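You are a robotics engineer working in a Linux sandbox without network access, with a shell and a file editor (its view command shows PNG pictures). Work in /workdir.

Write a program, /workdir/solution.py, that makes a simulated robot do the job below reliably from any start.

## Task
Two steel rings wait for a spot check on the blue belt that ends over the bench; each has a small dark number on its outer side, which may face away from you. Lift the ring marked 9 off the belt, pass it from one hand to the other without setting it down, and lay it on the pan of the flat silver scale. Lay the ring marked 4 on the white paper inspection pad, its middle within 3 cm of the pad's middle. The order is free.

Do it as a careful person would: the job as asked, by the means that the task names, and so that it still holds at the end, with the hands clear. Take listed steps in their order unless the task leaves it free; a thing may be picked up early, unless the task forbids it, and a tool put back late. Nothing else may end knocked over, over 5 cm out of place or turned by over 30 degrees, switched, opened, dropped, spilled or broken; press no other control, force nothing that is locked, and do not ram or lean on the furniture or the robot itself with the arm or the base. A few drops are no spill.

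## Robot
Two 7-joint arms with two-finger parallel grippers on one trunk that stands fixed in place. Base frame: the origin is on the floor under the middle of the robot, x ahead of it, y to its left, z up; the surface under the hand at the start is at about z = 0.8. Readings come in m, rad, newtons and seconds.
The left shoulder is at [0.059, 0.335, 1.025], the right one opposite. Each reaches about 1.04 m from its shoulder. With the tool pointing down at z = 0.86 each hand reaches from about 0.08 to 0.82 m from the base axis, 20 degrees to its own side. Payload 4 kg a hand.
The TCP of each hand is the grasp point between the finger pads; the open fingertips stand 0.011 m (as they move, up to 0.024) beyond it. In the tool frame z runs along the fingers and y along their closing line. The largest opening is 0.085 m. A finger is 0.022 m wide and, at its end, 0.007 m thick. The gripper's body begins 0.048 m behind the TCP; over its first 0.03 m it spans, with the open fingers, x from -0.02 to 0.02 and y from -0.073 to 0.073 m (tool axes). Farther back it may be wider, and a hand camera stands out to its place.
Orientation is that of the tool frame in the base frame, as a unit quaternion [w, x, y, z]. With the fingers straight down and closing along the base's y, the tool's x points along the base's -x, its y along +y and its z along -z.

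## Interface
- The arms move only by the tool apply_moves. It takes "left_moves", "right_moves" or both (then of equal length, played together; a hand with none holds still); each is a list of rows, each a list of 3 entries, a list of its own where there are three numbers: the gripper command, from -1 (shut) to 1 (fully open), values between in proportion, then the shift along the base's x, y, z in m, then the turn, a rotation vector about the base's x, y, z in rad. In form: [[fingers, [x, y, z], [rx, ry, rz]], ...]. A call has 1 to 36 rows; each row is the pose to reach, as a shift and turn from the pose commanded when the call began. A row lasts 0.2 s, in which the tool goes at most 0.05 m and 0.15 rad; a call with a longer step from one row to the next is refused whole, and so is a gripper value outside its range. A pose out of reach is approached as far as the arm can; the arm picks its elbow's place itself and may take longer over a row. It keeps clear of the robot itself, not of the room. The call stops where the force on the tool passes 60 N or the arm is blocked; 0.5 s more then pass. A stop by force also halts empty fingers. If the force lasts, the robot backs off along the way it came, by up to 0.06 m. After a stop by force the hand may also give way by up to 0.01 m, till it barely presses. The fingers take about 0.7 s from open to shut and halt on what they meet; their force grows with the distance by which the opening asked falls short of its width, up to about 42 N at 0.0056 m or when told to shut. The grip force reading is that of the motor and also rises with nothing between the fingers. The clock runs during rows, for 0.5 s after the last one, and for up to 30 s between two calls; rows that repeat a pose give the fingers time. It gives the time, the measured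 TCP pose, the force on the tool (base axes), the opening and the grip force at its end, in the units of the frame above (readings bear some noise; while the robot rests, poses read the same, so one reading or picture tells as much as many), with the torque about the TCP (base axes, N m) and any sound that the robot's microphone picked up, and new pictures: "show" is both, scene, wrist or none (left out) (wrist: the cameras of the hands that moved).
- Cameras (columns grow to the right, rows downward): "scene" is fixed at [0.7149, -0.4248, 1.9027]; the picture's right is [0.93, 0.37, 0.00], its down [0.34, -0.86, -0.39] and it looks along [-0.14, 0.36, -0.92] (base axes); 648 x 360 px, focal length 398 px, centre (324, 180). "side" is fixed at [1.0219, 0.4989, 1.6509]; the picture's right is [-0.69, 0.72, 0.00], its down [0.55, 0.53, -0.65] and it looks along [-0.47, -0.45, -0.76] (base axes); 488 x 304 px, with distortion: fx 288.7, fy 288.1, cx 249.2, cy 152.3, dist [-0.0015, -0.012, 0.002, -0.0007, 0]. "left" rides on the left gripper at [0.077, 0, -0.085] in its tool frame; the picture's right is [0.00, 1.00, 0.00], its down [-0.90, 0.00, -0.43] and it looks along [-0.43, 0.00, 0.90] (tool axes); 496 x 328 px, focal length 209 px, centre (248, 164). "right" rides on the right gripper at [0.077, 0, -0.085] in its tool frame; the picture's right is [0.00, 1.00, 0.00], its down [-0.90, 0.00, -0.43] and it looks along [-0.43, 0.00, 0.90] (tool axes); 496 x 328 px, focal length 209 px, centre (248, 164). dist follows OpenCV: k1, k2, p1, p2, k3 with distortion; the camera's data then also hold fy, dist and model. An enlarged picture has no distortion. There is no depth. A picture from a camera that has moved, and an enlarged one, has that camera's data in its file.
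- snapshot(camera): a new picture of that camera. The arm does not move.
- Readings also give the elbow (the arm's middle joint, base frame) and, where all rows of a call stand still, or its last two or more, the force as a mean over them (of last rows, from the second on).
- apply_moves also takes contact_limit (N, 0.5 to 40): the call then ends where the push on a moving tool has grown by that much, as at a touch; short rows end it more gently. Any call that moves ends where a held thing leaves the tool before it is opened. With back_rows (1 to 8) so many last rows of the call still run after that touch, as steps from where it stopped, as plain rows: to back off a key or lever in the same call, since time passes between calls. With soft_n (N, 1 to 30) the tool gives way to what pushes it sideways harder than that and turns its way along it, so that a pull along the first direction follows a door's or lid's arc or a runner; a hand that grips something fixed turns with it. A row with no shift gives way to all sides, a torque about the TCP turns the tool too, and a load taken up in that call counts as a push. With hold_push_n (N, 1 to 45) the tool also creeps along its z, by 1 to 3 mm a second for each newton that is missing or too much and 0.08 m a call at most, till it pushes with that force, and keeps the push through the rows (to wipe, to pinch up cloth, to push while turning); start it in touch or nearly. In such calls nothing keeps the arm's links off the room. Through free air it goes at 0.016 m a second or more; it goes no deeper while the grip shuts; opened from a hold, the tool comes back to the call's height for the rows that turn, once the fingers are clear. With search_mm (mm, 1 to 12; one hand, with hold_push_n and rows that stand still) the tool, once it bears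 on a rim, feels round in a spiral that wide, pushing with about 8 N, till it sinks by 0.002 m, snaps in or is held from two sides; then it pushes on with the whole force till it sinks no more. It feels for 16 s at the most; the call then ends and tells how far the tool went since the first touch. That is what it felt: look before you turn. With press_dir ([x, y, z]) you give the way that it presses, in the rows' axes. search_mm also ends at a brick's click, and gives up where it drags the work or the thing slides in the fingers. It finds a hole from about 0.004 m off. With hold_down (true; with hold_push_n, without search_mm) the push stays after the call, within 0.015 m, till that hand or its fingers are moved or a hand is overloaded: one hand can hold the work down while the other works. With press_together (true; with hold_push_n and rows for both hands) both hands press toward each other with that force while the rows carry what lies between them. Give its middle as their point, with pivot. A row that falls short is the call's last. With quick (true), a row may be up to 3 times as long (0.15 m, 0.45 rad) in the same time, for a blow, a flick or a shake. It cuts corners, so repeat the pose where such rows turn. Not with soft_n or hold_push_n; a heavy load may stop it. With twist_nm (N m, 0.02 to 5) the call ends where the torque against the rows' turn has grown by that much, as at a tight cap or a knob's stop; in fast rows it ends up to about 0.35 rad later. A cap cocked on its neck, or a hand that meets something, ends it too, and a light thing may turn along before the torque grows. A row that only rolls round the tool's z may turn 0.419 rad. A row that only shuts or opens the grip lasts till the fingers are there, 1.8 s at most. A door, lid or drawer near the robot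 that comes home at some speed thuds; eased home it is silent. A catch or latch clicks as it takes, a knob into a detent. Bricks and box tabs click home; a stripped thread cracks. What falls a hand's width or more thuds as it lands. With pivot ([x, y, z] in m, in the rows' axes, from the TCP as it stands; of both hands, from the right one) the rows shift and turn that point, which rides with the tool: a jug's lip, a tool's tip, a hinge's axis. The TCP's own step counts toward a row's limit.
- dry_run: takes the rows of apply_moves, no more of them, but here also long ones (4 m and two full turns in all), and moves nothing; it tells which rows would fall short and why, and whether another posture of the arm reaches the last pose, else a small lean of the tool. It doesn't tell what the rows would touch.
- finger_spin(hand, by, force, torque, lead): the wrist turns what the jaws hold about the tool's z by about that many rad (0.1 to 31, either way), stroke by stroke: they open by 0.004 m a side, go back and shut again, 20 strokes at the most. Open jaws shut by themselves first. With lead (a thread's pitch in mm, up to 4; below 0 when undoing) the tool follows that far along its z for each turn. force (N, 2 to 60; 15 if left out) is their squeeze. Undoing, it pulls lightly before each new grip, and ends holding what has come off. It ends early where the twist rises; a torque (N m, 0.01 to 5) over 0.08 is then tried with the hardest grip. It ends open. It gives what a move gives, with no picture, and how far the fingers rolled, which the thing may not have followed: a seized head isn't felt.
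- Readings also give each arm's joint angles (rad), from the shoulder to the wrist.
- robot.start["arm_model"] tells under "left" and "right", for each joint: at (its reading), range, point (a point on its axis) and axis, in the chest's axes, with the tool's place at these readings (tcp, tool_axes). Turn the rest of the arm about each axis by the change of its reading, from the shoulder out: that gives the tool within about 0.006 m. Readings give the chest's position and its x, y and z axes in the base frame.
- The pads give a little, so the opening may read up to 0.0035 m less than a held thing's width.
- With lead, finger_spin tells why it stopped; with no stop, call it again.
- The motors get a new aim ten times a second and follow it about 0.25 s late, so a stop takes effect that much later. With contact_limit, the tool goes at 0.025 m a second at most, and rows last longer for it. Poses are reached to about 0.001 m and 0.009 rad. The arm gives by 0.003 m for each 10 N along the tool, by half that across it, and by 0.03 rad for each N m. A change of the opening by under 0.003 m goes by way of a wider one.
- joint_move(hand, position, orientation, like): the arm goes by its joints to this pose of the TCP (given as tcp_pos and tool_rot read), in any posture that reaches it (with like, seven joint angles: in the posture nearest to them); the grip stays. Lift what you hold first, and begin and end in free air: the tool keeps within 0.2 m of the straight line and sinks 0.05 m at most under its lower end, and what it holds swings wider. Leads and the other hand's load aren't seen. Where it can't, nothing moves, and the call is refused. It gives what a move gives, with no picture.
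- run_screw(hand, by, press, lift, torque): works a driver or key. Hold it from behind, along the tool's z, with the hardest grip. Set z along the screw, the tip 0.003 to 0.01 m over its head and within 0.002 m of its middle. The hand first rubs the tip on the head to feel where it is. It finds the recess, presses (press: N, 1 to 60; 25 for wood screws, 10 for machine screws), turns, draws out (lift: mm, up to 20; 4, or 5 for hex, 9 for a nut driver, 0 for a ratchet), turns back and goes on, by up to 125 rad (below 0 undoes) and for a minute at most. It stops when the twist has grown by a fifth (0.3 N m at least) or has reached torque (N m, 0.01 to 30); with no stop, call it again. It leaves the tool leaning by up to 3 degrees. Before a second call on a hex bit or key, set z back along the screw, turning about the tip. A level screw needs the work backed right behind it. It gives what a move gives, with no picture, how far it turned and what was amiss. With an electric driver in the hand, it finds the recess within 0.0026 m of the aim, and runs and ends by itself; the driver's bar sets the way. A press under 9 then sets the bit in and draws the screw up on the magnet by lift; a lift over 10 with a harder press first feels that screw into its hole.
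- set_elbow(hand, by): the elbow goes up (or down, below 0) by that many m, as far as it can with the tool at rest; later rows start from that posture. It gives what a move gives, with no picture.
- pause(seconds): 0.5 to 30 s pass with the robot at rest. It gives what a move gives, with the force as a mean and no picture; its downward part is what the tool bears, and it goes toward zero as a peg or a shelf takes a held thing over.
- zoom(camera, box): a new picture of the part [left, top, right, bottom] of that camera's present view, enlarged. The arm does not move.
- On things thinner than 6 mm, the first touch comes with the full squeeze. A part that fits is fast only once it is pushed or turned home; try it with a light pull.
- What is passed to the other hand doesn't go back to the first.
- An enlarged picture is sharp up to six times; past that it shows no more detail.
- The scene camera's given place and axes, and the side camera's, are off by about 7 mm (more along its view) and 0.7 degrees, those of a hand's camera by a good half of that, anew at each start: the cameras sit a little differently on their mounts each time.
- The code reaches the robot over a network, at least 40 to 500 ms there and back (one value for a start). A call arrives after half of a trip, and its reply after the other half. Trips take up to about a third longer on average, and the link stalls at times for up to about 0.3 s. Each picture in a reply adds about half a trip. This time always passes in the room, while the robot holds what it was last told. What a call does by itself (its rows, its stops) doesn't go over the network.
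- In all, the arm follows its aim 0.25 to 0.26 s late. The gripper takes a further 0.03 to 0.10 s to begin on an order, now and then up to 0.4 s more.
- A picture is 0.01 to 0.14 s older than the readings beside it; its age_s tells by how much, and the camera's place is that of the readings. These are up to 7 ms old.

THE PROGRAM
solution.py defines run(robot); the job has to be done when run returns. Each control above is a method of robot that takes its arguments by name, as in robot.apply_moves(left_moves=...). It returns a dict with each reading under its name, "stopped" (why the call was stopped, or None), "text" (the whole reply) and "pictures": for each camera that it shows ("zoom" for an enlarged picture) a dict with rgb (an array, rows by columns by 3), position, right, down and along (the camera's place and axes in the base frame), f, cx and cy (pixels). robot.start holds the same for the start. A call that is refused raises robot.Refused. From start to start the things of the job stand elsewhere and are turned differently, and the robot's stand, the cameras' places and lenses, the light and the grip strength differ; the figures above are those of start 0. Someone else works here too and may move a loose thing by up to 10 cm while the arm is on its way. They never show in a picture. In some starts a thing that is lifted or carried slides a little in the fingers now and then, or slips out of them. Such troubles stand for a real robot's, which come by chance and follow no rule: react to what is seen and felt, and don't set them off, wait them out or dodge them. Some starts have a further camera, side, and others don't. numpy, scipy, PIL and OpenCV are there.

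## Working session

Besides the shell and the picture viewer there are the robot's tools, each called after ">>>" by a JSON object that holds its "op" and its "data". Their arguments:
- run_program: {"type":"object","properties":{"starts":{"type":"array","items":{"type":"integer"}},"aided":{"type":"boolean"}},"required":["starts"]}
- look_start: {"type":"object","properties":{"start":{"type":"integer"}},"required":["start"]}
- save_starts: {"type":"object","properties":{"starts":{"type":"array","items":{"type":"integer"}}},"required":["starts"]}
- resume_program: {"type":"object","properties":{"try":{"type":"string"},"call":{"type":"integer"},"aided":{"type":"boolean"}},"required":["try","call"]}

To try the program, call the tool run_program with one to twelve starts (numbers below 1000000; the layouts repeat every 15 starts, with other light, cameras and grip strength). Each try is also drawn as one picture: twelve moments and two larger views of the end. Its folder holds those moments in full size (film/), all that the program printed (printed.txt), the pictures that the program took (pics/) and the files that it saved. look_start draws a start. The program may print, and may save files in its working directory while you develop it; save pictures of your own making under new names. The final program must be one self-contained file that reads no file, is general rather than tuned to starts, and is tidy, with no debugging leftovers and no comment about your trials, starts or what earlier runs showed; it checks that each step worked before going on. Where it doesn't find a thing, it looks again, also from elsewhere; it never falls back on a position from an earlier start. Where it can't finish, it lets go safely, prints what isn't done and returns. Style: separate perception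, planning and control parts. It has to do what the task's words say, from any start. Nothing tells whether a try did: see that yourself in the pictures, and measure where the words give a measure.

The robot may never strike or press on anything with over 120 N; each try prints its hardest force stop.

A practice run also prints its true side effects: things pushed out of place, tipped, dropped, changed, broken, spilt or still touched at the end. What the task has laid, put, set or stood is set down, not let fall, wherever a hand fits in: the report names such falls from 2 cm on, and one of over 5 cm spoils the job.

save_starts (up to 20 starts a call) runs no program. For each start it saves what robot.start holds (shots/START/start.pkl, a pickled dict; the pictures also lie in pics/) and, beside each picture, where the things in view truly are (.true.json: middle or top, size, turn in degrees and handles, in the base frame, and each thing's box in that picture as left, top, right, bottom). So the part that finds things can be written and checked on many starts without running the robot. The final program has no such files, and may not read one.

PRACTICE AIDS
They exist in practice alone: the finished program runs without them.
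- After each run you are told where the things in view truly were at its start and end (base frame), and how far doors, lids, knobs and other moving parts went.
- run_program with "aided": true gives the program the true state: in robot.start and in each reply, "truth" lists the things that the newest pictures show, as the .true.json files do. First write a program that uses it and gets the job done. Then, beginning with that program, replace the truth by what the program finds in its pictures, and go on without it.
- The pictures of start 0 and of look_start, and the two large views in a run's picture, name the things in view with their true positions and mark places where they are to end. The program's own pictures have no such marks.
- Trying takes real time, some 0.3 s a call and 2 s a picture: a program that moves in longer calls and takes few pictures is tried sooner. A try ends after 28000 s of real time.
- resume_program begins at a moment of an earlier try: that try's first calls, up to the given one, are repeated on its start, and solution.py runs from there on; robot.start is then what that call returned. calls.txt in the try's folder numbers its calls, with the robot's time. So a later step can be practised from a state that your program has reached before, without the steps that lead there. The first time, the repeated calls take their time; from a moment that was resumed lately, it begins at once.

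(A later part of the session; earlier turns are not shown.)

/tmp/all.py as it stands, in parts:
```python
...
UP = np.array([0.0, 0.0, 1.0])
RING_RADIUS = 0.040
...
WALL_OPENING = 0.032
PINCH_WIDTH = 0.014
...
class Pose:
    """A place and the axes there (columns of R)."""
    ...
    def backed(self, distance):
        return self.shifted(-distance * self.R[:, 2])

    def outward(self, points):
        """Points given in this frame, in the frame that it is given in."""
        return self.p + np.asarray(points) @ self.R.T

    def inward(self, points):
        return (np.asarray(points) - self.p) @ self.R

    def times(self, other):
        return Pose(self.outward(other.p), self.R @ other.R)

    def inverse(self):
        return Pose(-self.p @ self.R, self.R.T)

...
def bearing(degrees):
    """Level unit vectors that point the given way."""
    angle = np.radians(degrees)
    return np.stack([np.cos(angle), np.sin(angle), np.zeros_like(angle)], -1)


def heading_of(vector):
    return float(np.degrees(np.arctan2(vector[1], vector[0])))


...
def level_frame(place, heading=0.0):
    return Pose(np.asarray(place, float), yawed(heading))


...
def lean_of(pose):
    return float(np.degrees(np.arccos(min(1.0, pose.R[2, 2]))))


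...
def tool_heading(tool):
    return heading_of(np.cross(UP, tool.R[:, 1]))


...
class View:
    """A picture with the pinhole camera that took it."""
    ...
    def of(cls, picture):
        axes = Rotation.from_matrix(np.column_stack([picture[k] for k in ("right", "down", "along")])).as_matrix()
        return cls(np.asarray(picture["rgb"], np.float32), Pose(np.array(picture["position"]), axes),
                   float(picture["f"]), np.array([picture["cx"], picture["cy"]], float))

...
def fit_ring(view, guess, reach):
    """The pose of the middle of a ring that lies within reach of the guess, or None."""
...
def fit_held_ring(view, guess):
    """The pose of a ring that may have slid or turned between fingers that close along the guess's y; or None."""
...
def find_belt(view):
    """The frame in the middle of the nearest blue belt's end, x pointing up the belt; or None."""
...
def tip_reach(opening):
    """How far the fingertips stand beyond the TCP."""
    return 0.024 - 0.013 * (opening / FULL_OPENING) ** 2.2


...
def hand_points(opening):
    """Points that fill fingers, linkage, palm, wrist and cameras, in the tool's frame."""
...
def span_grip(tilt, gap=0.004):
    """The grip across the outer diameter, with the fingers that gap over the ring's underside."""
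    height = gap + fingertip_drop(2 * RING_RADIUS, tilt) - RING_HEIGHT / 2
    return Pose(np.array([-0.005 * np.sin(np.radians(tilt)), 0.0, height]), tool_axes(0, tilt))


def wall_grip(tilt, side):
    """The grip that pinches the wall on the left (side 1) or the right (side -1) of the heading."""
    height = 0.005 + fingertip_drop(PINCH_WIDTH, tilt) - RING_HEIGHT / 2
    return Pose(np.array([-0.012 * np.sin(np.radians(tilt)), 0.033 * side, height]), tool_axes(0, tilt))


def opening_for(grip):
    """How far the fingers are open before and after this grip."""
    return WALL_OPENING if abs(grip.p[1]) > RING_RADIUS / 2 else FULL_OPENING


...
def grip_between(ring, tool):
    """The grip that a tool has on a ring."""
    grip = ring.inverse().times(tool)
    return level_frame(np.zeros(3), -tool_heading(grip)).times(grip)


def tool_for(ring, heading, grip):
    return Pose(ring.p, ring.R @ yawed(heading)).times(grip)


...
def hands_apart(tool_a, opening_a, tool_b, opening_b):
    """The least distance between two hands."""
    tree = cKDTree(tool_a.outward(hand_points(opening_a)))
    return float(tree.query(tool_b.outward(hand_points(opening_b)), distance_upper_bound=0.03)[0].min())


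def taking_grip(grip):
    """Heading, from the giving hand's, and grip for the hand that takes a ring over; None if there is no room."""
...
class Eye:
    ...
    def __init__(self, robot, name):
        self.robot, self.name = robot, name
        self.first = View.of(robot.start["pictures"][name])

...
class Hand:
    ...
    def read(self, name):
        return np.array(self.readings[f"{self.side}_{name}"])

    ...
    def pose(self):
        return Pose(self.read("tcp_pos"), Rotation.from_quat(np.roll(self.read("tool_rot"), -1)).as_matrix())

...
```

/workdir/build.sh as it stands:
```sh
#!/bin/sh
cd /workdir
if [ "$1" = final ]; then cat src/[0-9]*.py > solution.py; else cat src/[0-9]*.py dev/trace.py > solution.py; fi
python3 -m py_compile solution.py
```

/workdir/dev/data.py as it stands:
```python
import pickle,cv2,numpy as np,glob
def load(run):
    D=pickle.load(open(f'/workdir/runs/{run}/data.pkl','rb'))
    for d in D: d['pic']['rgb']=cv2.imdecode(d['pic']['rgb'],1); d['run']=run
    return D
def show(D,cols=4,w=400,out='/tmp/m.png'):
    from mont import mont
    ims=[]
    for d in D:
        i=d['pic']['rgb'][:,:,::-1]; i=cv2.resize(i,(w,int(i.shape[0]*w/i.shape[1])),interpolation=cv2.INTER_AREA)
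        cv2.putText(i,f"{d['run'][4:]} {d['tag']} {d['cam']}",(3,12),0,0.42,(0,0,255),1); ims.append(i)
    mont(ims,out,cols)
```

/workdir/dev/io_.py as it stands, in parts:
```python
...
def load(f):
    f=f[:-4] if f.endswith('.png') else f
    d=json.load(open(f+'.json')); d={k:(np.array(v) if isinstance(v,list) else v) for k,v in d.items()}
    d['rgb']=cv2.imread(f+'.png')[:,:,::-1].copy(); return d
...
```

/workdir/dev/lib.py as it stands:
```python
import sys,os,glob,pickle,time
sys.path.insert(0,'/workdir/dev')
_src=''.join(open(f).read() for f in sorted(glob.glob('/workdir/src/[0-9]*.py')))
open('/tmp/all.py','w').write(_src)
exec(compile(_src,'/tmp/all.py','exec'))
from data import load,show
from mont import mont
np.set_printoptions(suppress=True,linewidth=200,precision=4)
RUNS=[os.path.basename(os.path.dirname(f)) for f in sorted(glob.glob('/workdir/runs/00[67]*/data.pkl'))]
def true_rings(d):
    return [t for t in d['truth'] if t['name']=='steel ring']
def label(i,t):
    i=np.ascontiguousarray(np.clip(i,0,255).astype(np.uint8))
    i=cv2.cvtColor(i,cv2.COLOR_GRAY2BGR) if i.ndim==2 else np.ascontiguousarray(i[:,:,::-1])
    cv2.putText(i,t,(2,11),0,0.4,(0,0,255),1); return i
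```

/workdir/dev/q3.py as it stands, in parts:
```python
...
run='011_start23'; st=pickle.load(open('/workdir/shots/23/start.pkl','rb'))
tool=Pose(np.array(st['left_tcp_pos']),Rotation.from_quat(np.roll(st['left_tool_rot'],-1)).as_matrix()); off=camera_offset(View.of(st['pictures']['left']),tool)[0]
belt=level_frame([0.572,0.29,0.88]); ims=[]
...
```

```bash
cd /workdir && cat > dev/slips.py <<'E'
import glob,re,sys,os
import numpy as np
tot=0
for f in sorted(glob.glob('runs/0*/trace.txt')):
    L=open(f).read().split('\n')
    belt=[l for l in L if 'find_belt' in l and '-> P' in l]
    b=np.array([float(x) for x in re.search(r'P\[(.*?)\]',belt[-1]).group(1).split()]) if belt else np.zeros(3)
    took={}
    for i,l in enumerate(L):
        m=re.match(r'\s+([LR]) t([\d.]+) (\S+) (feel)? ?\[(.*?)\] h(\S+) t(\S+) err \[(.*?)\].* w([\d.]+) F \[(.*?)\] (.*)',l)
        if not m: continue
        side,t=m.group(1),float(m.group(2))
        if re.search('left the|leaves|slip|no longer',m.group(11)):
            g=np.array([float(x) for x in m.group(5).split()]); e=np.array([float(x) for x in m.group(8).split()])/1000
            p=g-e
            print(f[5:17],side,'t',t,m.group(3),'at belt+',(p-b).round(3),'h',m.group(6),'tilt',m.group(7),'w',m.group(9),'F',m.group(10),m.group(11)[:60], 'thud' if 'thud' in l else '')
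E
python3 dev/slips.py; grep -h -B1 -A1 back_off runs/017_start4[0-2]/trace.txt | cut -c1-300 | head -20
```

```text
009_start1/t L t 92.0 rows20 at belt+ [0.135 0.005 0.062] h -20 tilt 53 w 0.0001 F 0.1 1.1 0.4 stopped in row 10 (left hand): the held thing left the tool; 
009_start11/ L t 78.9 rows13 at belt+ [-0.097 -0.129  0.034] h -77 tilt 53 w 0.0 F  0.   0.4 -0.5 stopped in row 9 (left hand): the held thing left the tool;  thud
011_start20/ L t 92.6 rows24 at belt+ [0.232 0.009 0.058] h -14 tilt 53 w 0.0 F 0.2 0.6 1.1 stopped in row 10 (left hand): the held thing left the tool; 
011_start23/ L t 43.5 rows16 at belt+ [-0.039 -0.005  0.058] h -59 tilt 25 w 0.0 F  0.3 -0.4  0.9 stopped in row 14 (left hand): the held thing left the tool; 
011_start23/ L t 105.8 rows6 at belt+ [0.292 0.005 0.056] h -0 tilt 53 w 0.0002 F -0.5 -0.2 -0.4 stopped in row 6 (left hand): the held thing left the tool;  
011_start27/ L t 39.6 rows6 at belt+ [0.177 0.026 0.057] h -0 tilt 25 w 0.0 F -0.9  0.1  0.  stopped in row 6 (left hand): the held thing left the tool;  
011_start27/ R t 171.9 rows8 at belt+ [-0.092 -0.654  0.01 ] h 70 tilt 28 w 0.0002 F -0.9  1.  -0.9 stopped in row 6 (right hand): the held thing left the tool; 
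013_start23/ R t 130.9 rows18 at belt+ [-0.111 -0.558  0.015] h 60 tilt 30 w 0.0 F  0.6 -2.6  0.  stopped in row 11 (right hand): the held thing left the tool 
013_start24/ L t 122.9 rows13 at belt+ [-0.11  -0.197 -0.015] h -80 tilt 53 w 0.0 F  0.2  0.5 -0.3 stopped in row 13 (left hand): the held thing left the tool; thud
013_start24/ L t 149.0 rows6 at belt+ [-0.107 -0.158 -0.024] h -80 tilt 53 w 0.0 F -0.2  0.  -0.1 stopped in row 6 (left hand): the held thing left the tool;  
013_start27/ L t 48.5 rows14 at belt+ [-0.03  -0.145  0.051] h -76 tilt 25 w 0.0 F -0.6  0.4  0.  stopped in row 9 (left hand): the held thing left the tool;  thud
013_start27/ L t 121.9 rows12 at belt+ [-0.109 -0.199 -0.007] h -80 tilt 53 w 0.0 F -0.7 -0.5 -0.4 stopped in row 12 (left hand): the held thing left the tool; thud
015_start3/t L t 47.9 rows16 at belt+ [-0.072  0.001  0.057] h -70 tilt 25 w 0.0003 F  0.1  0.8 -0.1 stopped in row 16 (left hand): the held thing left the tool; thud
015_start3/t L t 117.7 rows6 at belt+ [ 0.303 -0.018  0.055] h 0 tilt 53 w 0.0002 F -0.5  1.4  0.  stopped in row 6 (left hand): the held thing left the tool;  
016_start6/t L t 89.6 rows12 at belt+ [-0.1   -0.122  0.033] h -78 tilt 54 w 0.0 F -0.1 -0.6 -0.1 stopped in row 9 (left hand): the held thing left the tool;  thud
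016_start6/t L t 116.3 rows6 at belt+ [-0.082 -0.031 -0.024] h -50 tilt 53 w 0.0 F  0.1 -0.2  0.6 stopped in row 6 (left hand): the held thing left the tool;  
017_start40/ L t 44.9 rows16 at belt+ [0.035 0.004 0.059] h -33 tilt 25 w 0.0 F 0.2 1.5 0.2 stopped in row 9 (left hand): the held thing left the tool;  
017_start41/ L t 54.5 rows16 at belt+ [ 0.014 -0.253  0.06 ] h -79 tilt 25 w 0.0 F  0.7  0.7 -0.4 stopped in row 14 (left hand): the held thing left the tool; thud
017_start42/ L t 37.6 rows6 at belt+ [0.179 0.026 0.057] h -0 tilt 25 w 0.0002 F  0.  -0.1 -0.3 stopped in row 6 (left hand): the held thing left the tool;  
017_start42/ L t 103.2 rows26 at belt+ [0.019 0.006 0.061] h -49 tilt 53 w 0.0 F 0.5 0.3 1.  stopped in row 22 (left hand): the held thing left the tool; 
017_start44/ R t 135.8 rows30 at belt+ [-0.075 -0.492  0.018] h 70 tilt 28 w 0.0 F -0.2 -0.2 -0.7 stopped in row 24 (right hand): the held thing left the tool 
017_start50/ L t 48.3 rows6 at belt+ [ 0.287 -0.029  0.056] h -0 tilt 25 w 0.0 F -0.6 -0.5 -0.2 stopped in row 6 (left hand): the held thing left the tool;  
  L t44.9 rows16  [0.453 0.29  0.938] h-33 t25 err [-104.8   -2.3   -0.6] q [-0.1  0.4 -0.   1.9 -0.5  0.6  1. ] el1.42 w0.0 F [0.2 1.5 0.2] stopped in row 9 (left hand): the held thing left the tool; the commanded pose is now the measured one 
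>> back_off 
  L t46.7 rows3  [0.558 0.292 0.939] h-33 t25 err [-0.9  0.6  0.5] q [-0.1  0.4 -0.   1.9 -0.5  0.6  1. ] el1.42 w0.0848 F [-1.1  0.1  0.2]  
--
  L t54.5 rows16  [0.546 0.018 0.889] h-79 t25 err [  9.2 -19.8 -50.9] q [-0.1  0.6 -0.6  1.6  0.   0.8  0.9] el1.37 w0.0 F [ 0.7  0.7 -0.4] stopped in row 14 (left hand): the held thing left the tool; the commanded pose is now the measured one ['heard: thud']
>> back_off 
  L t56.6 rows3  [0.536 0.037 0.94 ] h-79 t25 err [-0.4 -1.1  0.1] q [-0.1  0.6 -0.6  1.6  0.   0.8  0.9] el1.36 w0.0851 F [-0.5 -0.3 -0.2]  
--
  L t37.6 rows6  [0.699 0.314 0.936] h-0 t25 err [ 0.2 -0.3 -0.8] q [ 0.   0.6  0.   1.5 -0.   0.6 -0. ] el1.38 w0.0002 F [ 0.  -0.1 -0.3] stopped in row 6 (left hand): the held thing left the tool; the commanded pose is now the measured one 
>> back_off 
  L t39.6 rows3  [0.698 0.315 0.937] h-0 t25 err [-0.1  0.  -0.1] q [ 0.   0.6  0.   1.5 -0.   0.6 -0. ] el1.38 w0.0849 F [ 0.2  1.  -0.2]  
--
  L t103.2 rows26  [0.449 0.291 0.938] h-49 t53 err [-90.4  -2.6  -3. ] q [-1.3  1.  -1.4  2.1  0.7  0.2  0.5] el1.25 w0.0 F [0.5 0.3 1. ] stopped in row 22 (left hand): the held thing left the tool; the commanded pose is now the measured one 
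>> back_off 
  L t105.2 rows3  [0.54  0.294 0.941] h-49 t53 err [0.4 1.2 0.7] q [-1.3  1.  -1.4  2.1  0.7  0.2  0.5] el1.25 w0.0851 F [ 0.  -0.7  0.3]  
```

View /workdir/runs/018_start56/film.png

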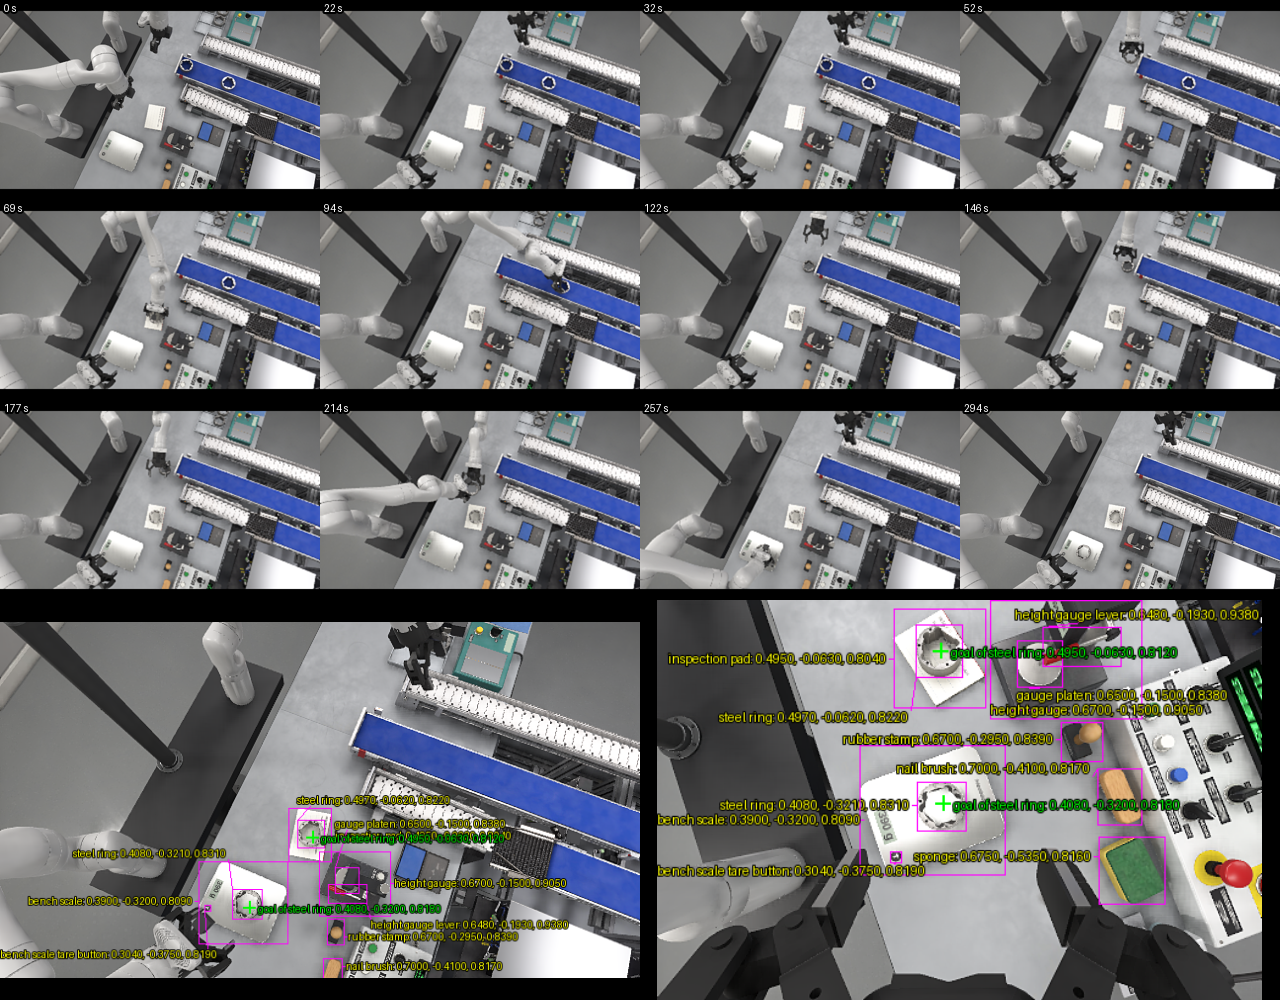

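```bash
cd /workdir && ./build.sh final && md5sum solution.py backup/final_v1.py; ls runs/018_start63/pics | grep png | tr '\n' ' '; cat dev/io_.py; cat dev/mock.py
```

```text
9eb5ae8d2d143d011a85a2b683a9783f  solution.py
9eb5ae8d2d143d011a85a2b683a9783f  backup/final_v1.py
000_left.png 000_right.png 000_scene.png 000_side.png 002_zoom.png 007_zoom.png 009_left.png 011_left.png 012_zoom.png 013_zoom.png 014_scene.png 015_scene.png 016_zoom.png 017_zoom.png 018_zoom.png 019_zoom.png 020_zoom.png 021_zoom.png 025_zoom.png 033_zoom.png 035_left.png 036_zoom.png 039_left.png 040_zoom.png 049_left.png 050_zoom.png 054_zoom.png 069_left.png 070_zoom.png 074_zoom.png 089_left.png 090_zoom.png 092_zoom.png 105_left.png 106_zoom.png 108_zoom.png 117_zoom.png 119_zoom.png 132_zoom.png 143_zoom.png 146_zoom.png 148_zoom.png 151_zoom.png 162_zoom.png 167_right.png 168_zoom.png 170_right.png 171_zoom.png 179_right.png 180_zoom.png 185_left.png 186_zoom.png import json,cv2,numpy as np
def load(f):
    f=f[:-4] if f.endswith('.png') else f
    d=json.load(open(f+'.json')); d={k:(np.array(v) if isinstance(v,list) else v) for k,v in d.items()}
    d['rgb']=cv2.imread(f+'.png')[:,:,::-1].copy(); return d
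def ray(p,u,v):
    d=p['along']+p['right']*(u-p['cx'])/p['f']+p['down']*(v-p['cy'])/p['f']; return d/np.linalg.norm(d)
def tri(obs):
    A=np.zeros((3,3));b=np.zeros(3)
    for p,u,v in obs:
        d=ray(p,u,v);M=np.eye(3)-np.outer(d,d);A+=M;b+=M@p['position']
    return np.linalg.solve(A,b)
"""Kinematic stand-in for the robot, with perfect perception, to test planning."""
from lib import *
import lib, io, contextlib
L={l[0]:l for l in pickle.load(open('/workdir/dev/layouts.pkl','rb'))}
lib.camera_offset=lambda v,t:(np.zeros(3),1.0)
lib.slab_has_left=lambda *a:False
class Mock:
    class Refused(Exception): pass
    def __init__(s,n,rng,move=0.0,drop=None):
        s.start=pickle.load(open(f'/workdir/shots/{n}/start.pkl','rb')); l=L[n%15]; s.rng=rng
        s.m={k:ArmModel(s.start,k) for k in('left','right')}
        for m in s.m.values(): m.LIMIT_MARGIN=0.03; m.MOST_ROLL=2.3; m.MOST_LEAN_BACK=0.4
        s.q={k:np.array(s.start[k+'_joint angles']) for k in s.m}; s.w={k:0.085 for k in s.m}
        s.cell=Cell(); s.cell.belt=level_frame([*l[1][:2],BELT_Z])
        s.cell.tops={PAD:level_frame([*l[3][:2],0.809],l[4]),SCALE:level_frame([l[1][0]-0.132,l[1][1]-0.61,0.818],0)}
        s.rings=[level_frame([*r[:2],0.893]) for r in l[2]]
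        if move:
            for slab in (PAD,SCALE):
                for _ in range(50):
                    t=s.cell.tops[slab].shifted(move*rng.uniform(0.3,1)*bearing(rng.uniform(0,360))); t=Pose(t.p,t.R@yawed(rng.uniform(-20,20)))
                    o=slab.outline(0.01)[0]; o=t.outward(np.c_[o.real,o.imag,0*o.real])
                    c=Cell(); c.belt=s.cell.belt; c.tops={k:v for k,v in s.cell.tops.items() if k is not slab}
                    if c.support(o).max()<0.801 and c.belt.inward(o)[:,0].min()>-0.29: s.cell.tops[slab]=t; break
            for k in (0,1):
                for _ in range(50):
                    r=s.rings[k].shifted(np.array([rng.uniform(-move,move),rng.uniform(-.03,.03),0])); b=s.cell.belt.inward(r.p)
                    if b[0]>0.04 and abs(b[1])<0.025 and r.p[0]<1.02 and abs(r.p[0]-s.rings[1-k].p[0])>0.085 and (r.p[0]<s.rings[1].p[0] if k==0 else r.p[0]>s.rings[0].p[0]): s.rings[k]=r; break
        s.hold={}; s.notes=[]; s.path=[]; s.carried=0; s.drop=drop; s.rows=0; s.gentle=True
    def pose(s,k): return s.m[k]._forward(s.q[k])[0]
    def reply(s,stopped=None):
        r={'stopped':stopped}
        for k in s.m:
            p,pts,_=s.m[k]._forward(s.q[k])
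            r.update({k+'_tcp_pos':p.p,k+'_tool_rot':np.roll(Rotation.from_matrix(p.R).as_quat(),1),k+'_joint angles':s.q[k],k+'_width':s.w[k],k+'_elbow':pts[3]})
        return r
    def land(s,i):
        p=s.rings[i].p
        if s.cell.belt.inward(p)[0]>-0.01 and abs(s.cell.belt.inward(p)[1])<0.06 and not s.gentle: p=s.cell.belt.outward([max(0.033,s.cell.belt.inward(p)[0]),s.rng.uniform(-0.022,0.022),0])
        elif not s.gentle: p=p+s.rng.uniform(0,0.05)*bearing(s.rng.uniform(0,360))
        for _ in range(200):
            h=s.cell.support(p+RING_POINTS[:60]*0+0.04*bearing(np.arange(0,360,6.)))
            if h.max()-h.min()<0.012 and level_distance(p,s.rings[1-i].p)>0.08: break
            p=p+0.01*bearing(s.rng.uniform(0,360))
        s.rings[i]=level_frame([*p[:2],h.max()+0.013])
    def apply_moves(s,left_moves=None,right_moves=None,contact_limit=None):
        k='left' if left_moves else 'right'; rows=left_moves or right_moves; p0=s.pose(k); s.rows+=len(rows)
        want=(rows[0][0]+1)/2*0.085
        if want>0.005:
            if k in s.hold:
                i=s.hold.pop(k)[0]
                if not s.hold: s.land(i)
            s.w[k]=want
        elif s.w[k]>0.005 and k not in s.hold:
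            i=int(np.argmin([np.linalg.norm(r.p-p0.p) for r in s.rings]))
            if np.linalg.norm(s.rings[i].p-p0.p)<0.05: s.hold[k]=(i,p0.inverse().times(s.rings[i])); s.w[k]=0.08 if s.w[k]>0.06 else 0.0135; s.notes+=['wall pick']*(s.w[k]<0.05 and len(s.hold)==1)
            else: s.w[k]=0
        prev=p0
        for _,sh,rv in rows:
            goal=Pose(p0.p+sh,turn(rv)@p0.R)
            for g in steps_between(prev,[goal],0.003 if contact_limit else 0.025,0.1):
                for _ in range(3): s.q[k]=s.m[k]._step(s.q[k],g,0.0)
                if not s.m[k]._sound(s.q[k],g): s.notes.append(f'unsound {k} {g.p.round(2)}'); return s.reply('unsound')
                if k in s.hold:
                    i,rel=s.hold[k]; new=s.pose(k).times(rel); s.carried+=np.linalg.norm(new.p-s.rings[i].p); s.rings[i]=new
                    s.path.append((*new.p,level_distance(new.p,s.rings[1-i].p)))
                    if contact_limit and len(s.hold)==1 and sh[2]<0 and new.p[2]-0.013<=s.cell.support(new.p[None])[0]+0.0005: return s.reply('touch')
                    if s.drop is not None and s.carried>s.drop and len(s.hold)==1:
                        s.drop=None; s.hold.pop(k); s.w[k]=0; s.gentle=False; s.land(i); s.gentle=True; s.notes.append(f'drop {k} {s.cell.belt.inward(s.rings[i].p).round(2)}'); return s.reply('left the tool')
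            prev=goal
        return s.reply()
    def joint_move(s,hand,position,orientation,like):
        if hand in s.hold: s.notes.append('SWING WITH RING')
        elif s.rows: s.notes.append('swing '+hand)
        s.q[hand]=np.array(like); return s.reply()
    def set_elbow(s,hand,by):
        g=s.pose(hand)
        for e in [0.4]*30+[0]*6: s.q[hand]=s.m[hand]._step(s.q[hand],g,e)
        return s.reply()
class MJob(Job):
    def __init__(s,r): Job.__init__(s,r); s.r=r
    def prepare(s):
        for h in (s.right,s.left):
            s.r.q[h.side]=h.rest_joints; h.readings.update(s.r.reply()); h.aim=h.rest
    def survey_belt(s): s.cell.belt=s.r.cell.belt; s.cell.rings=[Ring(p) for p in s.r.rings]
    def search_slab(s,slab): s.cell.tops[slab]=s.r.cell.tops[slab].shifted(0.015*bearing(s.r.rng.uniform(0,360)))
    def spot_slab(s,slab,view,near=None):
        t=s.r.cell.tops[slab]; o=slab.outline(0.01)[0]; share=view.shows(t.outward(np.c_[o.real,o.imag,0*o.real])).mean()
        if share<0.6: s.r.notes.append(f'{slab.name} seen {share:.2f}')
        s.cell.tops[slab]=t; return True
    def read_numbers(s): s.cell.rings[0].number,s.cell.rings[1].number=s.order
    def rings_in_view(s,eye,near,reach,known,wanted): return [p for p in s.r.rings if all(level_distance(p.p,k.p)>0.03 for k in known)][:1]
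    def see_again(s,hand,ring): ring.pose=s.r.rings[s.cell.rings.index(ring)]; return 0
Hand.look_at_load=lambda s:s.check_hold()
Eye.look=lambda s:s.present()
def trial(n,seed,move=0.0,drop=None,order=(4,9)):
    r=Mock(n,np.random.default_rng(seed),move,drop); j=MJob(r); j.order=order; out=io.StringIO(); t=time.time()
    with contextlib.redirect_stdout(out):
        try: j.work(); j.left.park(); j.right.park()
        except Failure as e: print('STOP',e)
    P=np.array(r.path)
    print(n,seed,'OK ' if j.done=={4,9} else 'FAIL',f'carried {r.carried:.2f} rows {r.rows} edge {P[:,0].min()-r.cell.belt.p[0]+0.29:.2f} zmax {P[:,2].max():.2f} apart {P[:,3].min():.2f} {time.time()-t:.0f}s',r.notes[:6],out.getvalue().replace('\n',' ')[:300],flush=True)
    return r,j
if __name__=='__main__':
    mode=sys.argv[1]; a,b=map(int,sys.argv[2:4])
    for k in range(a,b):
        rng=np.random.default_rng(k+1000)
        trial(k%15,k,0.1*('m' in mode),rng.uniform(0,2.2) if 'd' in mode else None,(9,4) if 'o' in mode else (4,9))
```

```bash
cd /workdir/dev && cat mont.py | head -20; cat lib.py | head -20; python3 - <<'E'
import cv2,numpy as np
d='/workdir/runs/018_start63/pics/'
names=['070_zoom','074_zoom','089_left','092_zoom','105_left','108_zoom','117_zoom','119_zoom','132_zoom']
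ims=[]
for n in names:
    im=cv2.resize(cv2.imread(d+n+'.png'),(496,328)); cv2.putText(im,n,(5,20),0,0.7,(0,255,255),2); ims.append(im)
cv2.imwrite('/tmp/m63.png',np.vstack([np.hstack(ims[k:k+3]) for k in (0,3,6)]))
E
```

```text
import sys,cv2,numpy as np,os
def mont(files,out,cols=2,w=None,label=True):
    ims=[cv2.imread(f) if isinstance(f,str) else f for f in files]
    if w: ims=[cv2.resize(i,(w,int(i.shape[0]*w/i.shape[1])),interpolation=cv2.INTER_AREA) for i in ims]
    W=max(i.shape[1] for i in ims);H=max(i.shape[0] for i in ims)
    rows=(len(ims)+cols-1)//cols
    M=np.zeros((rows*H,cols*W,3),np.uint8)
    for k,i in enumerate(ims):
        if i.ndim==2: i=cv2.cvtColor(i,cv2.COLOR_GRAY2BGR)
        i=i.copy()
        if label and isinstance(files[k],str): cv2.putText(i,os.path.basename(files[k])[:-4],(3,12),0,0.45,(0,0,255),1)
        M[k//cols*H:k//cols*H+i.shape[0],k%cols*W:k%cols*W+i.shape[1]]=i
    cv2.imwrite(out,M)
if __name__=='__main__':
    mont(sys.argv[3:],'/tmp/m.png',int(sys.argv[1]),int(sys.argv[2]) or None)
import sys,os,glob,pickle,time
sys.path.insert(0,'/workdir/dev')
_src=''.join(open(f).read() for f in sorted(glob.glob('/workdir/src/[0-9]*.py')))
open('/tmp/all.py','w').write(_src)
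exec(compile(_src,'/tmp/all.py','exec'))
from data import load,show
from mont import mont
np.set_printoptions(suppress=True,linewidth=200,precision=4)
RUNS=[os.path.basename(os.path.dirname(f)) for f in sorted(glob.glob('/workdir/runs/00[67]*/data.pkl'))]
def true_rings(d):
    return [t for t in d['truth'] if t['name']=='steel ring']
def label(i,t):
    i=np.ascontiguousarray(np.clip(i,0,255).astype(np.uint8))
    i=cv2.cvtColor(i,cv2.COLOR_GRAY2BGR) if i.ndim==2 else np.ascontiguousarray(i[:,:,::-1])
    cv2.putText(i,t,(2,11),0,0.4,(0,0,255),1); return i
```

View /tmp/m63.png

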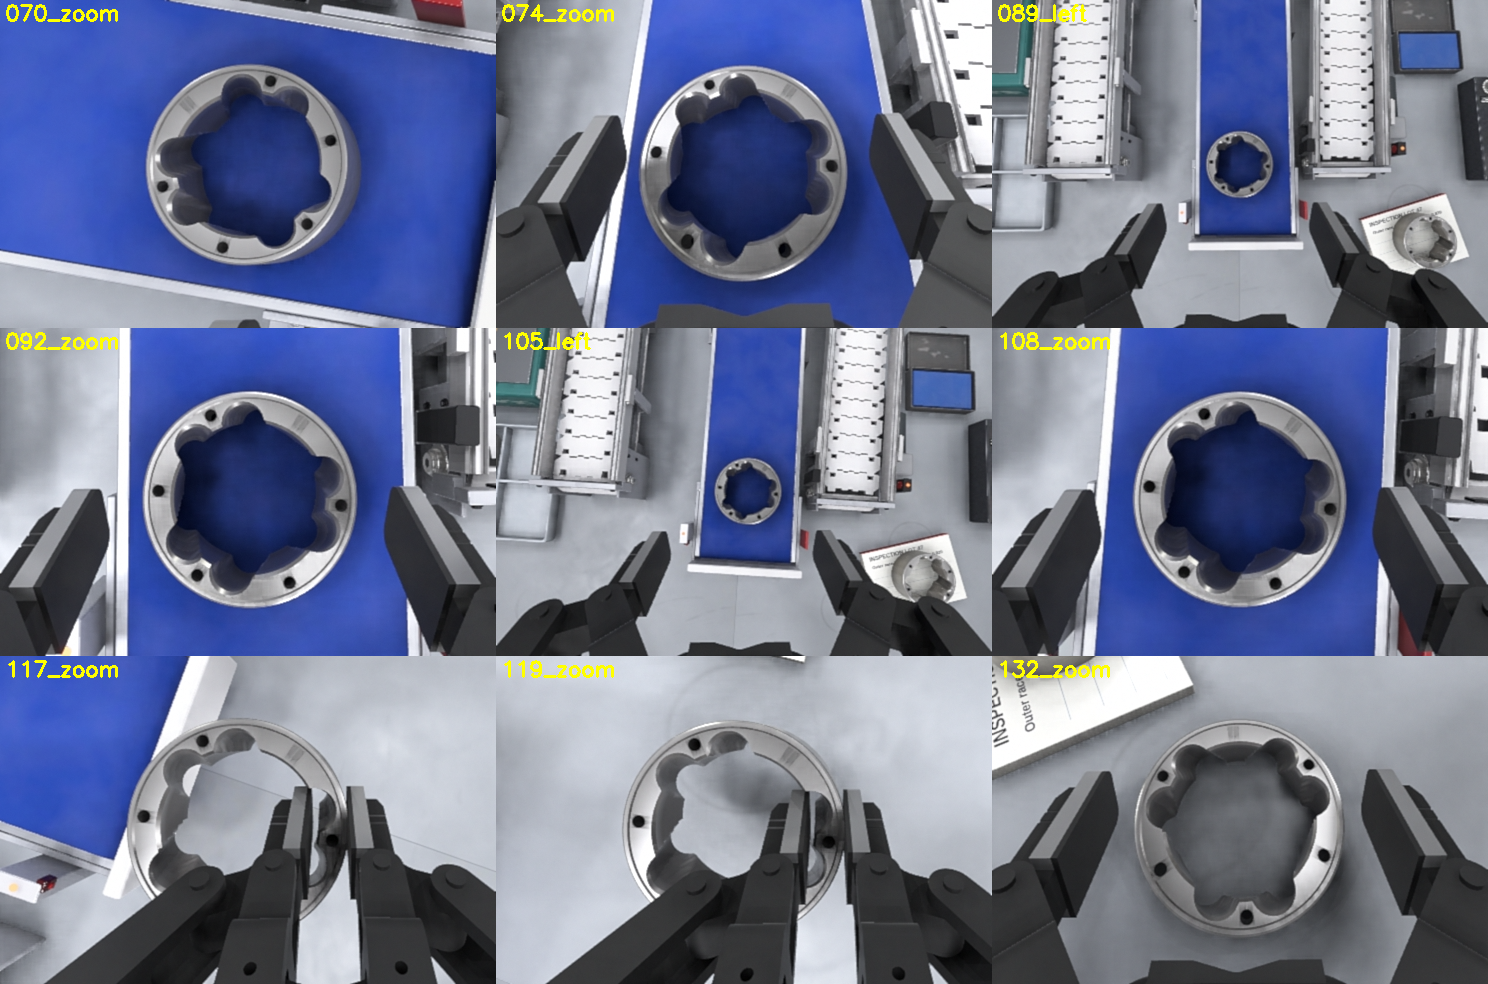

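```bash
cd /workdir/dev && cat > r63.py <<'E'
from mock import *
from io_ import load as ld
d='/workdir/runs/018_start63/pics/'
st=pickle.load(open('/workdir/shots/3/start.pkl','rb'))
v0=View.of(ld(d+'000_left'))
# nominal mount from a saved start
p0=Pose(np.array(st['left_tcp_pos']),Rotation.from_quat(np.roll(st['left_tool_rot'],-1)).as_matrix())
nom=p0.inverse().times(View.of(st['pictures']['left']).pose); print('nominal',nom.p)
def tool(v): return v.pose.times(nom.inverse())
import importlib
src=open('/tmp/all.py').read(); G={}; exec(compile(src,'x','exec'),G)
v=View.of(ld(d+'007_zoom')); off,sc=G['camera_offset'](v,tool(v)); print(off,sc)
def view(n):
    v=View.of(ld(d+n)); t=tool(v); return replace(v,pose=Pose(v.pose.outward(off),v.pose.R)),t
belt=find_belt(view('011_left')[0]); print('belt',belt.p,heading_of(belt.R[:,0]))
for n in ('074_zoom','092_zoom','108_zoom'):
    v,t=view(n); r=fit_ring(v,level_frame(t.p-0.035*UP),0.03); print(n,'ring',r.p,belt.inward(r.p),'tool',t.p,tool_heading(t),180-lean_of(t))
for n in ('117_zoom','119_zoom'):
    v,t=view(n); g=wall_grip(28,-1); seen=fit_held_ring(v,t.times(g.inverse()))
    gr=grip_between(seen,t); print(n,'tool',t.p,tool_heading(t),180-lean_of(t),'grip',gr.p,g.p,180-lean_of(gr),'lean',lean_of(seen),'taking',(lambda x:x and (x[0],180-lean_of(x[1])))(taking_grip(gr)),(lambda x:x and (x[0],180-lean_of(x[1])))(taking_grip(g)))
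    pickle.dump((gr.p,gr.R,t.p,t.R),open('/tmp/g_'+n+'.pkl','wb'))
E
python3 r63.py
```

```text
nominal [ 0.0768  0.0011 -0.0848]
[-0.     -0.0023 -0.0025] 0.6982412934303284
belt [0.523  0.2894 0.88  ] 0.37447905540466314
074_zoom ring [0.6138 0.2979 0.893 ] [0.0909 0.0079 0.013 ] tool [0.6086 0.296  0.9323] -0.18670565605709508 53.31341244076221
092_zoom ring [0.6092 0.2982 0.8924] [0.0863 0.0082 0.0124] tool [0.6037 0.2988 0.9431] -0.0061327129530101224 28.937261177835808
108_zoom ring [0.6076 0.2931 0.8924] [0.0847 0.0032 0.0124] tool [0.6015 0.2931 0.943 ] 3.9881534141634627 29.099859467992644
117_zoom tool [0.4181 0.2855 0.9478] -70.25472174587661 27.59807949757115 grip [-0.0043 -0.0319  0.0219] [-0.0056 -0.033   0.0181] 19.050201344733694 lean 9.572485925307497 taking None (180, 41.99999999999997)
119_zoom tool [0.382  0.1273 0.8671] -60.32957172997752 18.932055528579497 grip [-0.0045 -0.0326  0.0213] [-0.0056 -0.033   0.0181] 19.475696777335315 lean 1.6837324672591156 taking None (180, 41.99999999999997)
```

```bash
cd /workdir/dev && cat > tg.py <<'E'
from lib import *
def room(grip,heading,tilt,side):
    tool = tool_for(level_frame(np.zeros(3)), heading, wall_grip(tilt, side))
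    return min(hands_apart(giver, opening_for(grip), taker, opening) for giver, taker, opening in (
                (grip, tool, WALL_OPENING), (grip, tool, PINCH_WIDTH), (grip, tool.backed(0.02), WALL_OPENING),
                (grip, tool.backed(0.05), WALL_OPENING), (grip.backed(0.02), tool, PINCH_WIDTH)))
H=(110,120,130,140,150,160,170,180,190,200,210)
def table(name,g):
    side = 1 if g.p[1] > RING_RADIUS / 2 else -1
    print(name)
    for t in (28,35,42,48,54):
        print('  t',t,[int(1000*min(0.03,room(g,h,t,side))) for h in H])
print(H)
for side in (-1,1):
    for tilt in (10,19,28,35,42):
        table(f'wall side {side} tilt {tilt}',wall_grip(tilt,side))
for tilt in (35,45,53): table(f'span {tilt}',span_grip(tilt))
E
python3 tg.py
```

```text
(110, 120, 130, 140, 150, 160, 170, 180, 190, 200, 210)
wall side -1 tilt 10
  t 28 [0, 0, 0, 0, 0, 0, 0, 0, 0, 0, 0]
  t 35 [0, 0, 0, 0, 0, 0, 0, 0, 0, 0, 0]
  t 42 [0, 0, 0, 0, 0, 0, 0, 0, 0, 0, 0]
  t 48 [0, 0, 0, 0, 0, 0, 0, 1, 0, 0, 0]
  t 54 [0, 0, 0, 0, 0, 0, 0, 1, 1, 0, 1]
wall side -1 tilt 19
  t 28 [0, 0, 0, 0, 0, 0, 0, 0, 0, 0, 0]
  t 35 [0, 0, 0, 0, 0, 0, 0, 0, 0, 0, 0]
  t 42 [0, 0, 0, 0, 0, 0, 0, 1, 0, 1, 0]
  t 48 [0, 0, 0, 0, 0, 1, 2, 3, 1, 1, 0]
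  t 54 [0, 0, 0, 0, 2, 5, 6, 7, 5, 3, 2]
wall side -1 tilt 28
  t 28 [0, 0, 0, 0, 0, 0, 0, 0, 0, 0, 0]
  t 35 [0, 0, 0, 0, 0, 0, 1, 1, 1, 0, 0]
  t 42 [0, 0, 0, 0, 2, 3, 5, 5, 3, 1, 1]
  t 48 [0, 0, 0, 2, 5, 6, 7, 8, 7, 4, 3]
  t 54 [0, 0, 0, 1, 4, 6, 7, 8, 8, 7, 5]
wall side -1 tilt 35
  t 28 [0, 0, 0, 0, 0, 1, 1, 2, 1, 0, 0]
  t 35 [0, 0, 0, 1, 2, 3, 5, 5, 3, 1, 1]
  t 42 [0, 0, 1, 3, 5, 6, 7, 8, 7, 5, 3]
  t 48 [0, 0, 1, 3, 5, 6, 7, 8, 8, 7, 5]
  t 54 [0, 0, 1, 1, 4, 7, 7, 8, 8, 7, 4]
wall side -1 tilt 42
  t 28 [0, 0, 0, 1, 1, 3, 5, 5, 3, 1, 1]
  t 35 [1, 1, 1, 3, 5, 7, 7, 8, 7, 5, 2]
  t 42 [0, 0, 2, 3, 5, 7, 7, 8, 7, 7, 5]
  t 48 [0, 1, 1, 1, 4, 7, 8, 8, 8, 7, 4]
  t 54 [0, 0, 0, 1, 4, 7, 7, 8, 8, 7, 4]
wall side 1 tilt 10
  t 28 [0, 0, 0, 0, 0, 0, 0, 0, 0, 0, 0]
  t 35 [0, 0, 0, 0, 0, 0, 0, 0, 0, 0, 0]
  t 42 [0, 0, 0, 0, 0, 0, 0, 0, 0, 0, 0]
  t 48 [0, 0, 0, 0, 0, 0, 0, 1, 0, 0, 0]
  t 54 [0, 1, 0, 0, 1, 0, 1, 1, 0, 0, 0]
wall side 1 tilt 19
  t 28 [0, 0, 0, 0, 0, 0, 0, 0, 0, 0, 0]
  t 35 [0, 0, 0, 0, 0, 0, 0, 0, 0, 0, 0]
  t 42 [0, 0, 0, 0, 0, 1, 0, 1, 0, 0, 0]
  t 48 [0, 0, 1, 0, 0, 1, 1, 3, 2, 1, 0]
  t 54 [0, 1, 1, 2, 2, 3, 5, 7, 6, 5, 2]
wall side 1 tilt 28
  t 28 [0, 0, 0, 0, 0, 0, 0, 0, 0, 0, 0]
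  t 35 [0, 0, 0, 0, 0, 0, 1, 1, 1, 0, 0]
  t 42 [0, 0, 0, 0, 1, 1, 3, 5, 5, 3, 2]
  t 48 [0, 0, 1, 2, 3, 4, 7, 8, 7, 6, 5]
  t 54 [0, 1, 2, 3, 5, 7, 8, 8, 7, 6, 4]
wall side 1 tilt 35
  t 28 [0, 0, 0, 0, 0, 0, 1, 2, 1, 1, 0]
  t 35 [0, 0, 0, 1, 1, 1, 3, 5, 5, 3, 2]
  t 42 [1, 1, 1, 1, 3, 5, 7, 8, 7, 6, 5]
  t 48 [0, 0, 2, 3, 5, 7, 8, 8, 7, 6, 5]
  t 54 [0, 0, 2, 2, 4, 7, 8, 8, 7, 7, 4]
wall side 1 tilt 42
  t 28 [0, 0, 0, 0, 1, 1, 3, 5, 5, 3, 1]
  t 35 [0, 0, 0, 1, 2, 5, 7, 8, 7, 7, 5]
  t 42 [0, 0, 2, 3, 5, 7, 7, 8, 7, 7, 5]
  t 48 [0, 1, 1, 1, 4, 7, 8, 8, 8, 7, 4]
  t 54 [1, 1, 0, 1, 4, 7, 8, 8, 7, 7, 4]
span 35
  t 28 [0, 0, 0, 0, 0, 0, 0, 0, 0, 0, 0]
  t 35 [0, 0, 0, 0, 0, 0, 0, 1, 0, 0, 0]
  t 42 [0, 0, 0, 0, 0, 0, 0, 1, 0, 0, 0]
  t 48 [0, 0, 0, 0, 0, 0, 0, 1, 0, 0, 0]
  t 54 [0, 0, 0, 1, 1, 0, 0, 1, 0, 0, 0]
span 45
  t 28 [1, 1, 1, 2, 1, 0, 0, 1, 0, 0, 0]
  t 35 [2, 1, 0, 1, 0, 1, 0, 1, 0, 0, 0]
  t 42 [2, 1, 2, 0, 0, 0, 0, 1, 0, 0, 0]
  t 48 [1, 4, 5, 2, 0, 0, 1, 1, 0, 0, 0]
  t 54 [1, 1, 6, 3, 1, 0, 0, 1, 0, 0, 0]
span 53
  t 28 [10, 13, 12, 6, 0, 1, 0, 1, 0, 0, 0]
  t 35 [7, 10, 11, 5, 1, 0, 0, 1, 0, 0, 0]
  t 42 [3, 7, 10, 3, 1, 0, 0, 1, 0, 0, 0]
  t 48 [0, 4, 9, 2, 0, 0, 0, 1, 0, 0, 0]
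  t 54 [1, 1, 6, 2, 1, 0, 0, 1, 0, 0, 0]
```

```bash
cd /workdir/dev && cat exp.sh; ls; cat exp*.py | head -90; cat > tg2.py <<'E'
from lib import *
a=bearing(np.arange(0,360,2.))
ring=np.vstack([r*a+h*UP for r in (0.028,0.032,0.036,0.04) for h in np.linspace(-.013,.013,10)])
T=cKDTree(ring)
for t in (28,35,42,48,54):
    g=wall_grip(t,-1); out=[]
    for o in (WALL_OPENING,PINCH_WIDTH):
        P=g.outward(hand_points(o)); 
        # points behind the pads
        Q=P[hand_points(o)[:,2]<tip_reach(o)-0.03]
        inside=(np.hypot(P[:,0],P[:,1])>0.028)&(np.hypot(P[:,0],P[:,1])<0.04)&(np.abs(P[:,2])<0.013)
        out.append((round(T.query(P)[0].min()*1000,1),round(T.query(Q)[0].min()*1000,1),int(inside.sum()),round(P[:,2].min()*1000+13,1)))
    print(t,out)
E
python3 tg2.py
```

```text
#!/bin/sh
# usage: exp.sh "{1:'wall:-1:28', 2:'...'}"
cd /workdir; (cat src/[0-9]*.py dev/trace.py dev/exp.py; echo "_EXPS = $1") > solution.py; python3 -m py_compile solution.py
base.py
collect.py
data.py
e1.py
e2.py
e3.py
e4.py
exp.py
exp.sh
fits.pkl
fits.py
geom.py
io_.py
judge.py
kin.py
layouts.pkl
lib.py
mock.py
mockall.sh
mont.py
offs.pkl
p1.py
p2.py
plan0.py
q1.py
q2.py
q3.py
r63.py
reach.py
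runpics.py
slips.py
t1.py
t10.py
t11.py
t12.py
t13.py
t14.py
t2.py
t3.py
t4.py
t5.py
t6.py
t7.py
t8.py
t9.py
tg.py
trace.py
views.py


# ---- forced experiments (aided runs only; not part of the final program)
import json as _json, pickle as _pickle
_run0 = run
def _force_drop(job, hand, place, heading):
    job.carry(hand, place, heading)
    ring = hand.ring; ring.pose = hand.held_pose()
    _say('EXP drop at', _fmt(ring.pose))
    hand.ring = None; hand.open_to(opening_for(hand.grip) if opening_for(hand.grip) == FULL_OPENING else 0.05); hand.open_to(0.0)
    ring.held, ring.lost = False, True
    raise Failure('forced drop')
def run(robot):
    pads = [t for t in robot.start['truth'] if t['name'] == 'inspection pad'] if isinstance(robot.start['truth'], list) else None
    p = np.array(pads[0]['centre'][:2])
    k = min(_PADS, key=lambda k: np.linalg.norm(p - _PADS[k]))
    for e in _EXPS[k].split():
        print('EXP', e); e = e.split(':')
        if e[0] == 'wall':
            g0 = grips_for
            globals()['grips_for'] = lambda ring, s=int(e[1]), t=int(e[2]): [wall_grip(t, s)] + g0(ring)
        if e[0] == 'noside':
            robot.start['pictures'].pop('side', None)
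        if e[0] == 'digits':
            d0, cnt = digit_evidence, [int(e[1])]
            def de(s):
                cnt[0] -= 1
                return 0.0 if cnt[0] >= 0 else d0(s)
            globals()['digit_evidence'] = de
        if e[0] == 'shift':
            r0 = Job.read_numbers
            def rn(job, e=e, r0=r0):
                r0(job); slab = PAD if e[1] == 'pad' else SCALE; t = job.cell.tops[slab]
                job.cell.tops[slab] = Pose(t.p + [float(e[2]), float(e[3]), 0], t.R @ yawed(15))
            Job.read_numbers = rn
        if e[0] == 'drop':      # drop:ring:hand:frame:x:y:height over frame:heading
            def wrap(name, e=e, todo=[True]):
                f0 = getattr(Job, name)
                def f(job, *a):
                    hand = job.left if e[2] == 'l' else job.right
                    if todo[0] and hand.ring is not None and hand.ring.number == int(e[1]):
                        todo[0] = False; c = job.cell
                        fr = {'belt': c.belt, 'pad': c.tops[PAD], 'scale': c.tops[SCALE], 'ring': level_frame(c.rings[0].pose.p)}[e[3]]
                        if e[2] == 'r': job.left.park()
                        if e[3] == 'belt': job.leave_belt = lambda *a: None
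                        try: _force_drop(job, hand, level_frame(fr.outward([float(x) for x in e[4:7]])), float(e[7]))
                        finally: job.__dict__.pop('leave_belt', None)
                    return f0(job, *a)
                setattr(Job, name, f)
            todo = [True]
            wrap('hand_over', e, todo); wrap('lay', e, todo)
    _run0(robot)
_PADS = {1: [0.493, -0.103], 2: [0.494, 0.093], 3: [0.493, 0.014], 4: [0.454, 0.034], 5: [0.379, -0.035], 6: [0.508, 0.033], 7: [0.468, 0.114], 8: [0.426, 0.101],
         9: [0.366, -0.018], 10: [0.506, 0.045], 11: [0.495, -0.063], 12: [0.5, -0.087], 13: [0.452, 0.226], 14: [0.366, 0.033], 0: [0.37, -0.036]}
28 [(np.float64(4.8), np.float64(8.6), 0, np.float64(6.1)), (np.float64(0.3), np.float64(7.3), 7, np.float64(5.0))]
35 [(np.float64(3.9), np.float64(6.3), 0, np.float64(6.0)), (np.float64(0.2), np.float64(5.3), 8, np.float64(5.0))]
42 [(np.float64(2.0), np.float64(3.8), 0, np.float64(5.9)), (np.float64(0.3), np.float64(2.8), 13, np.float64(5.0))]
48 [(np.float64(1.5), np.float64(1.5), 0, np.float64(5.8)), (np.float64(0.2), np.float64(0.5), 12, np.float64(5.0))]
54 [(np.float64(0.9), np.float64(0.9), 7, np.float64(5.7)), (np.float64(0.1), np.float64(0.7), 22, np.float64(5.0))]
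```

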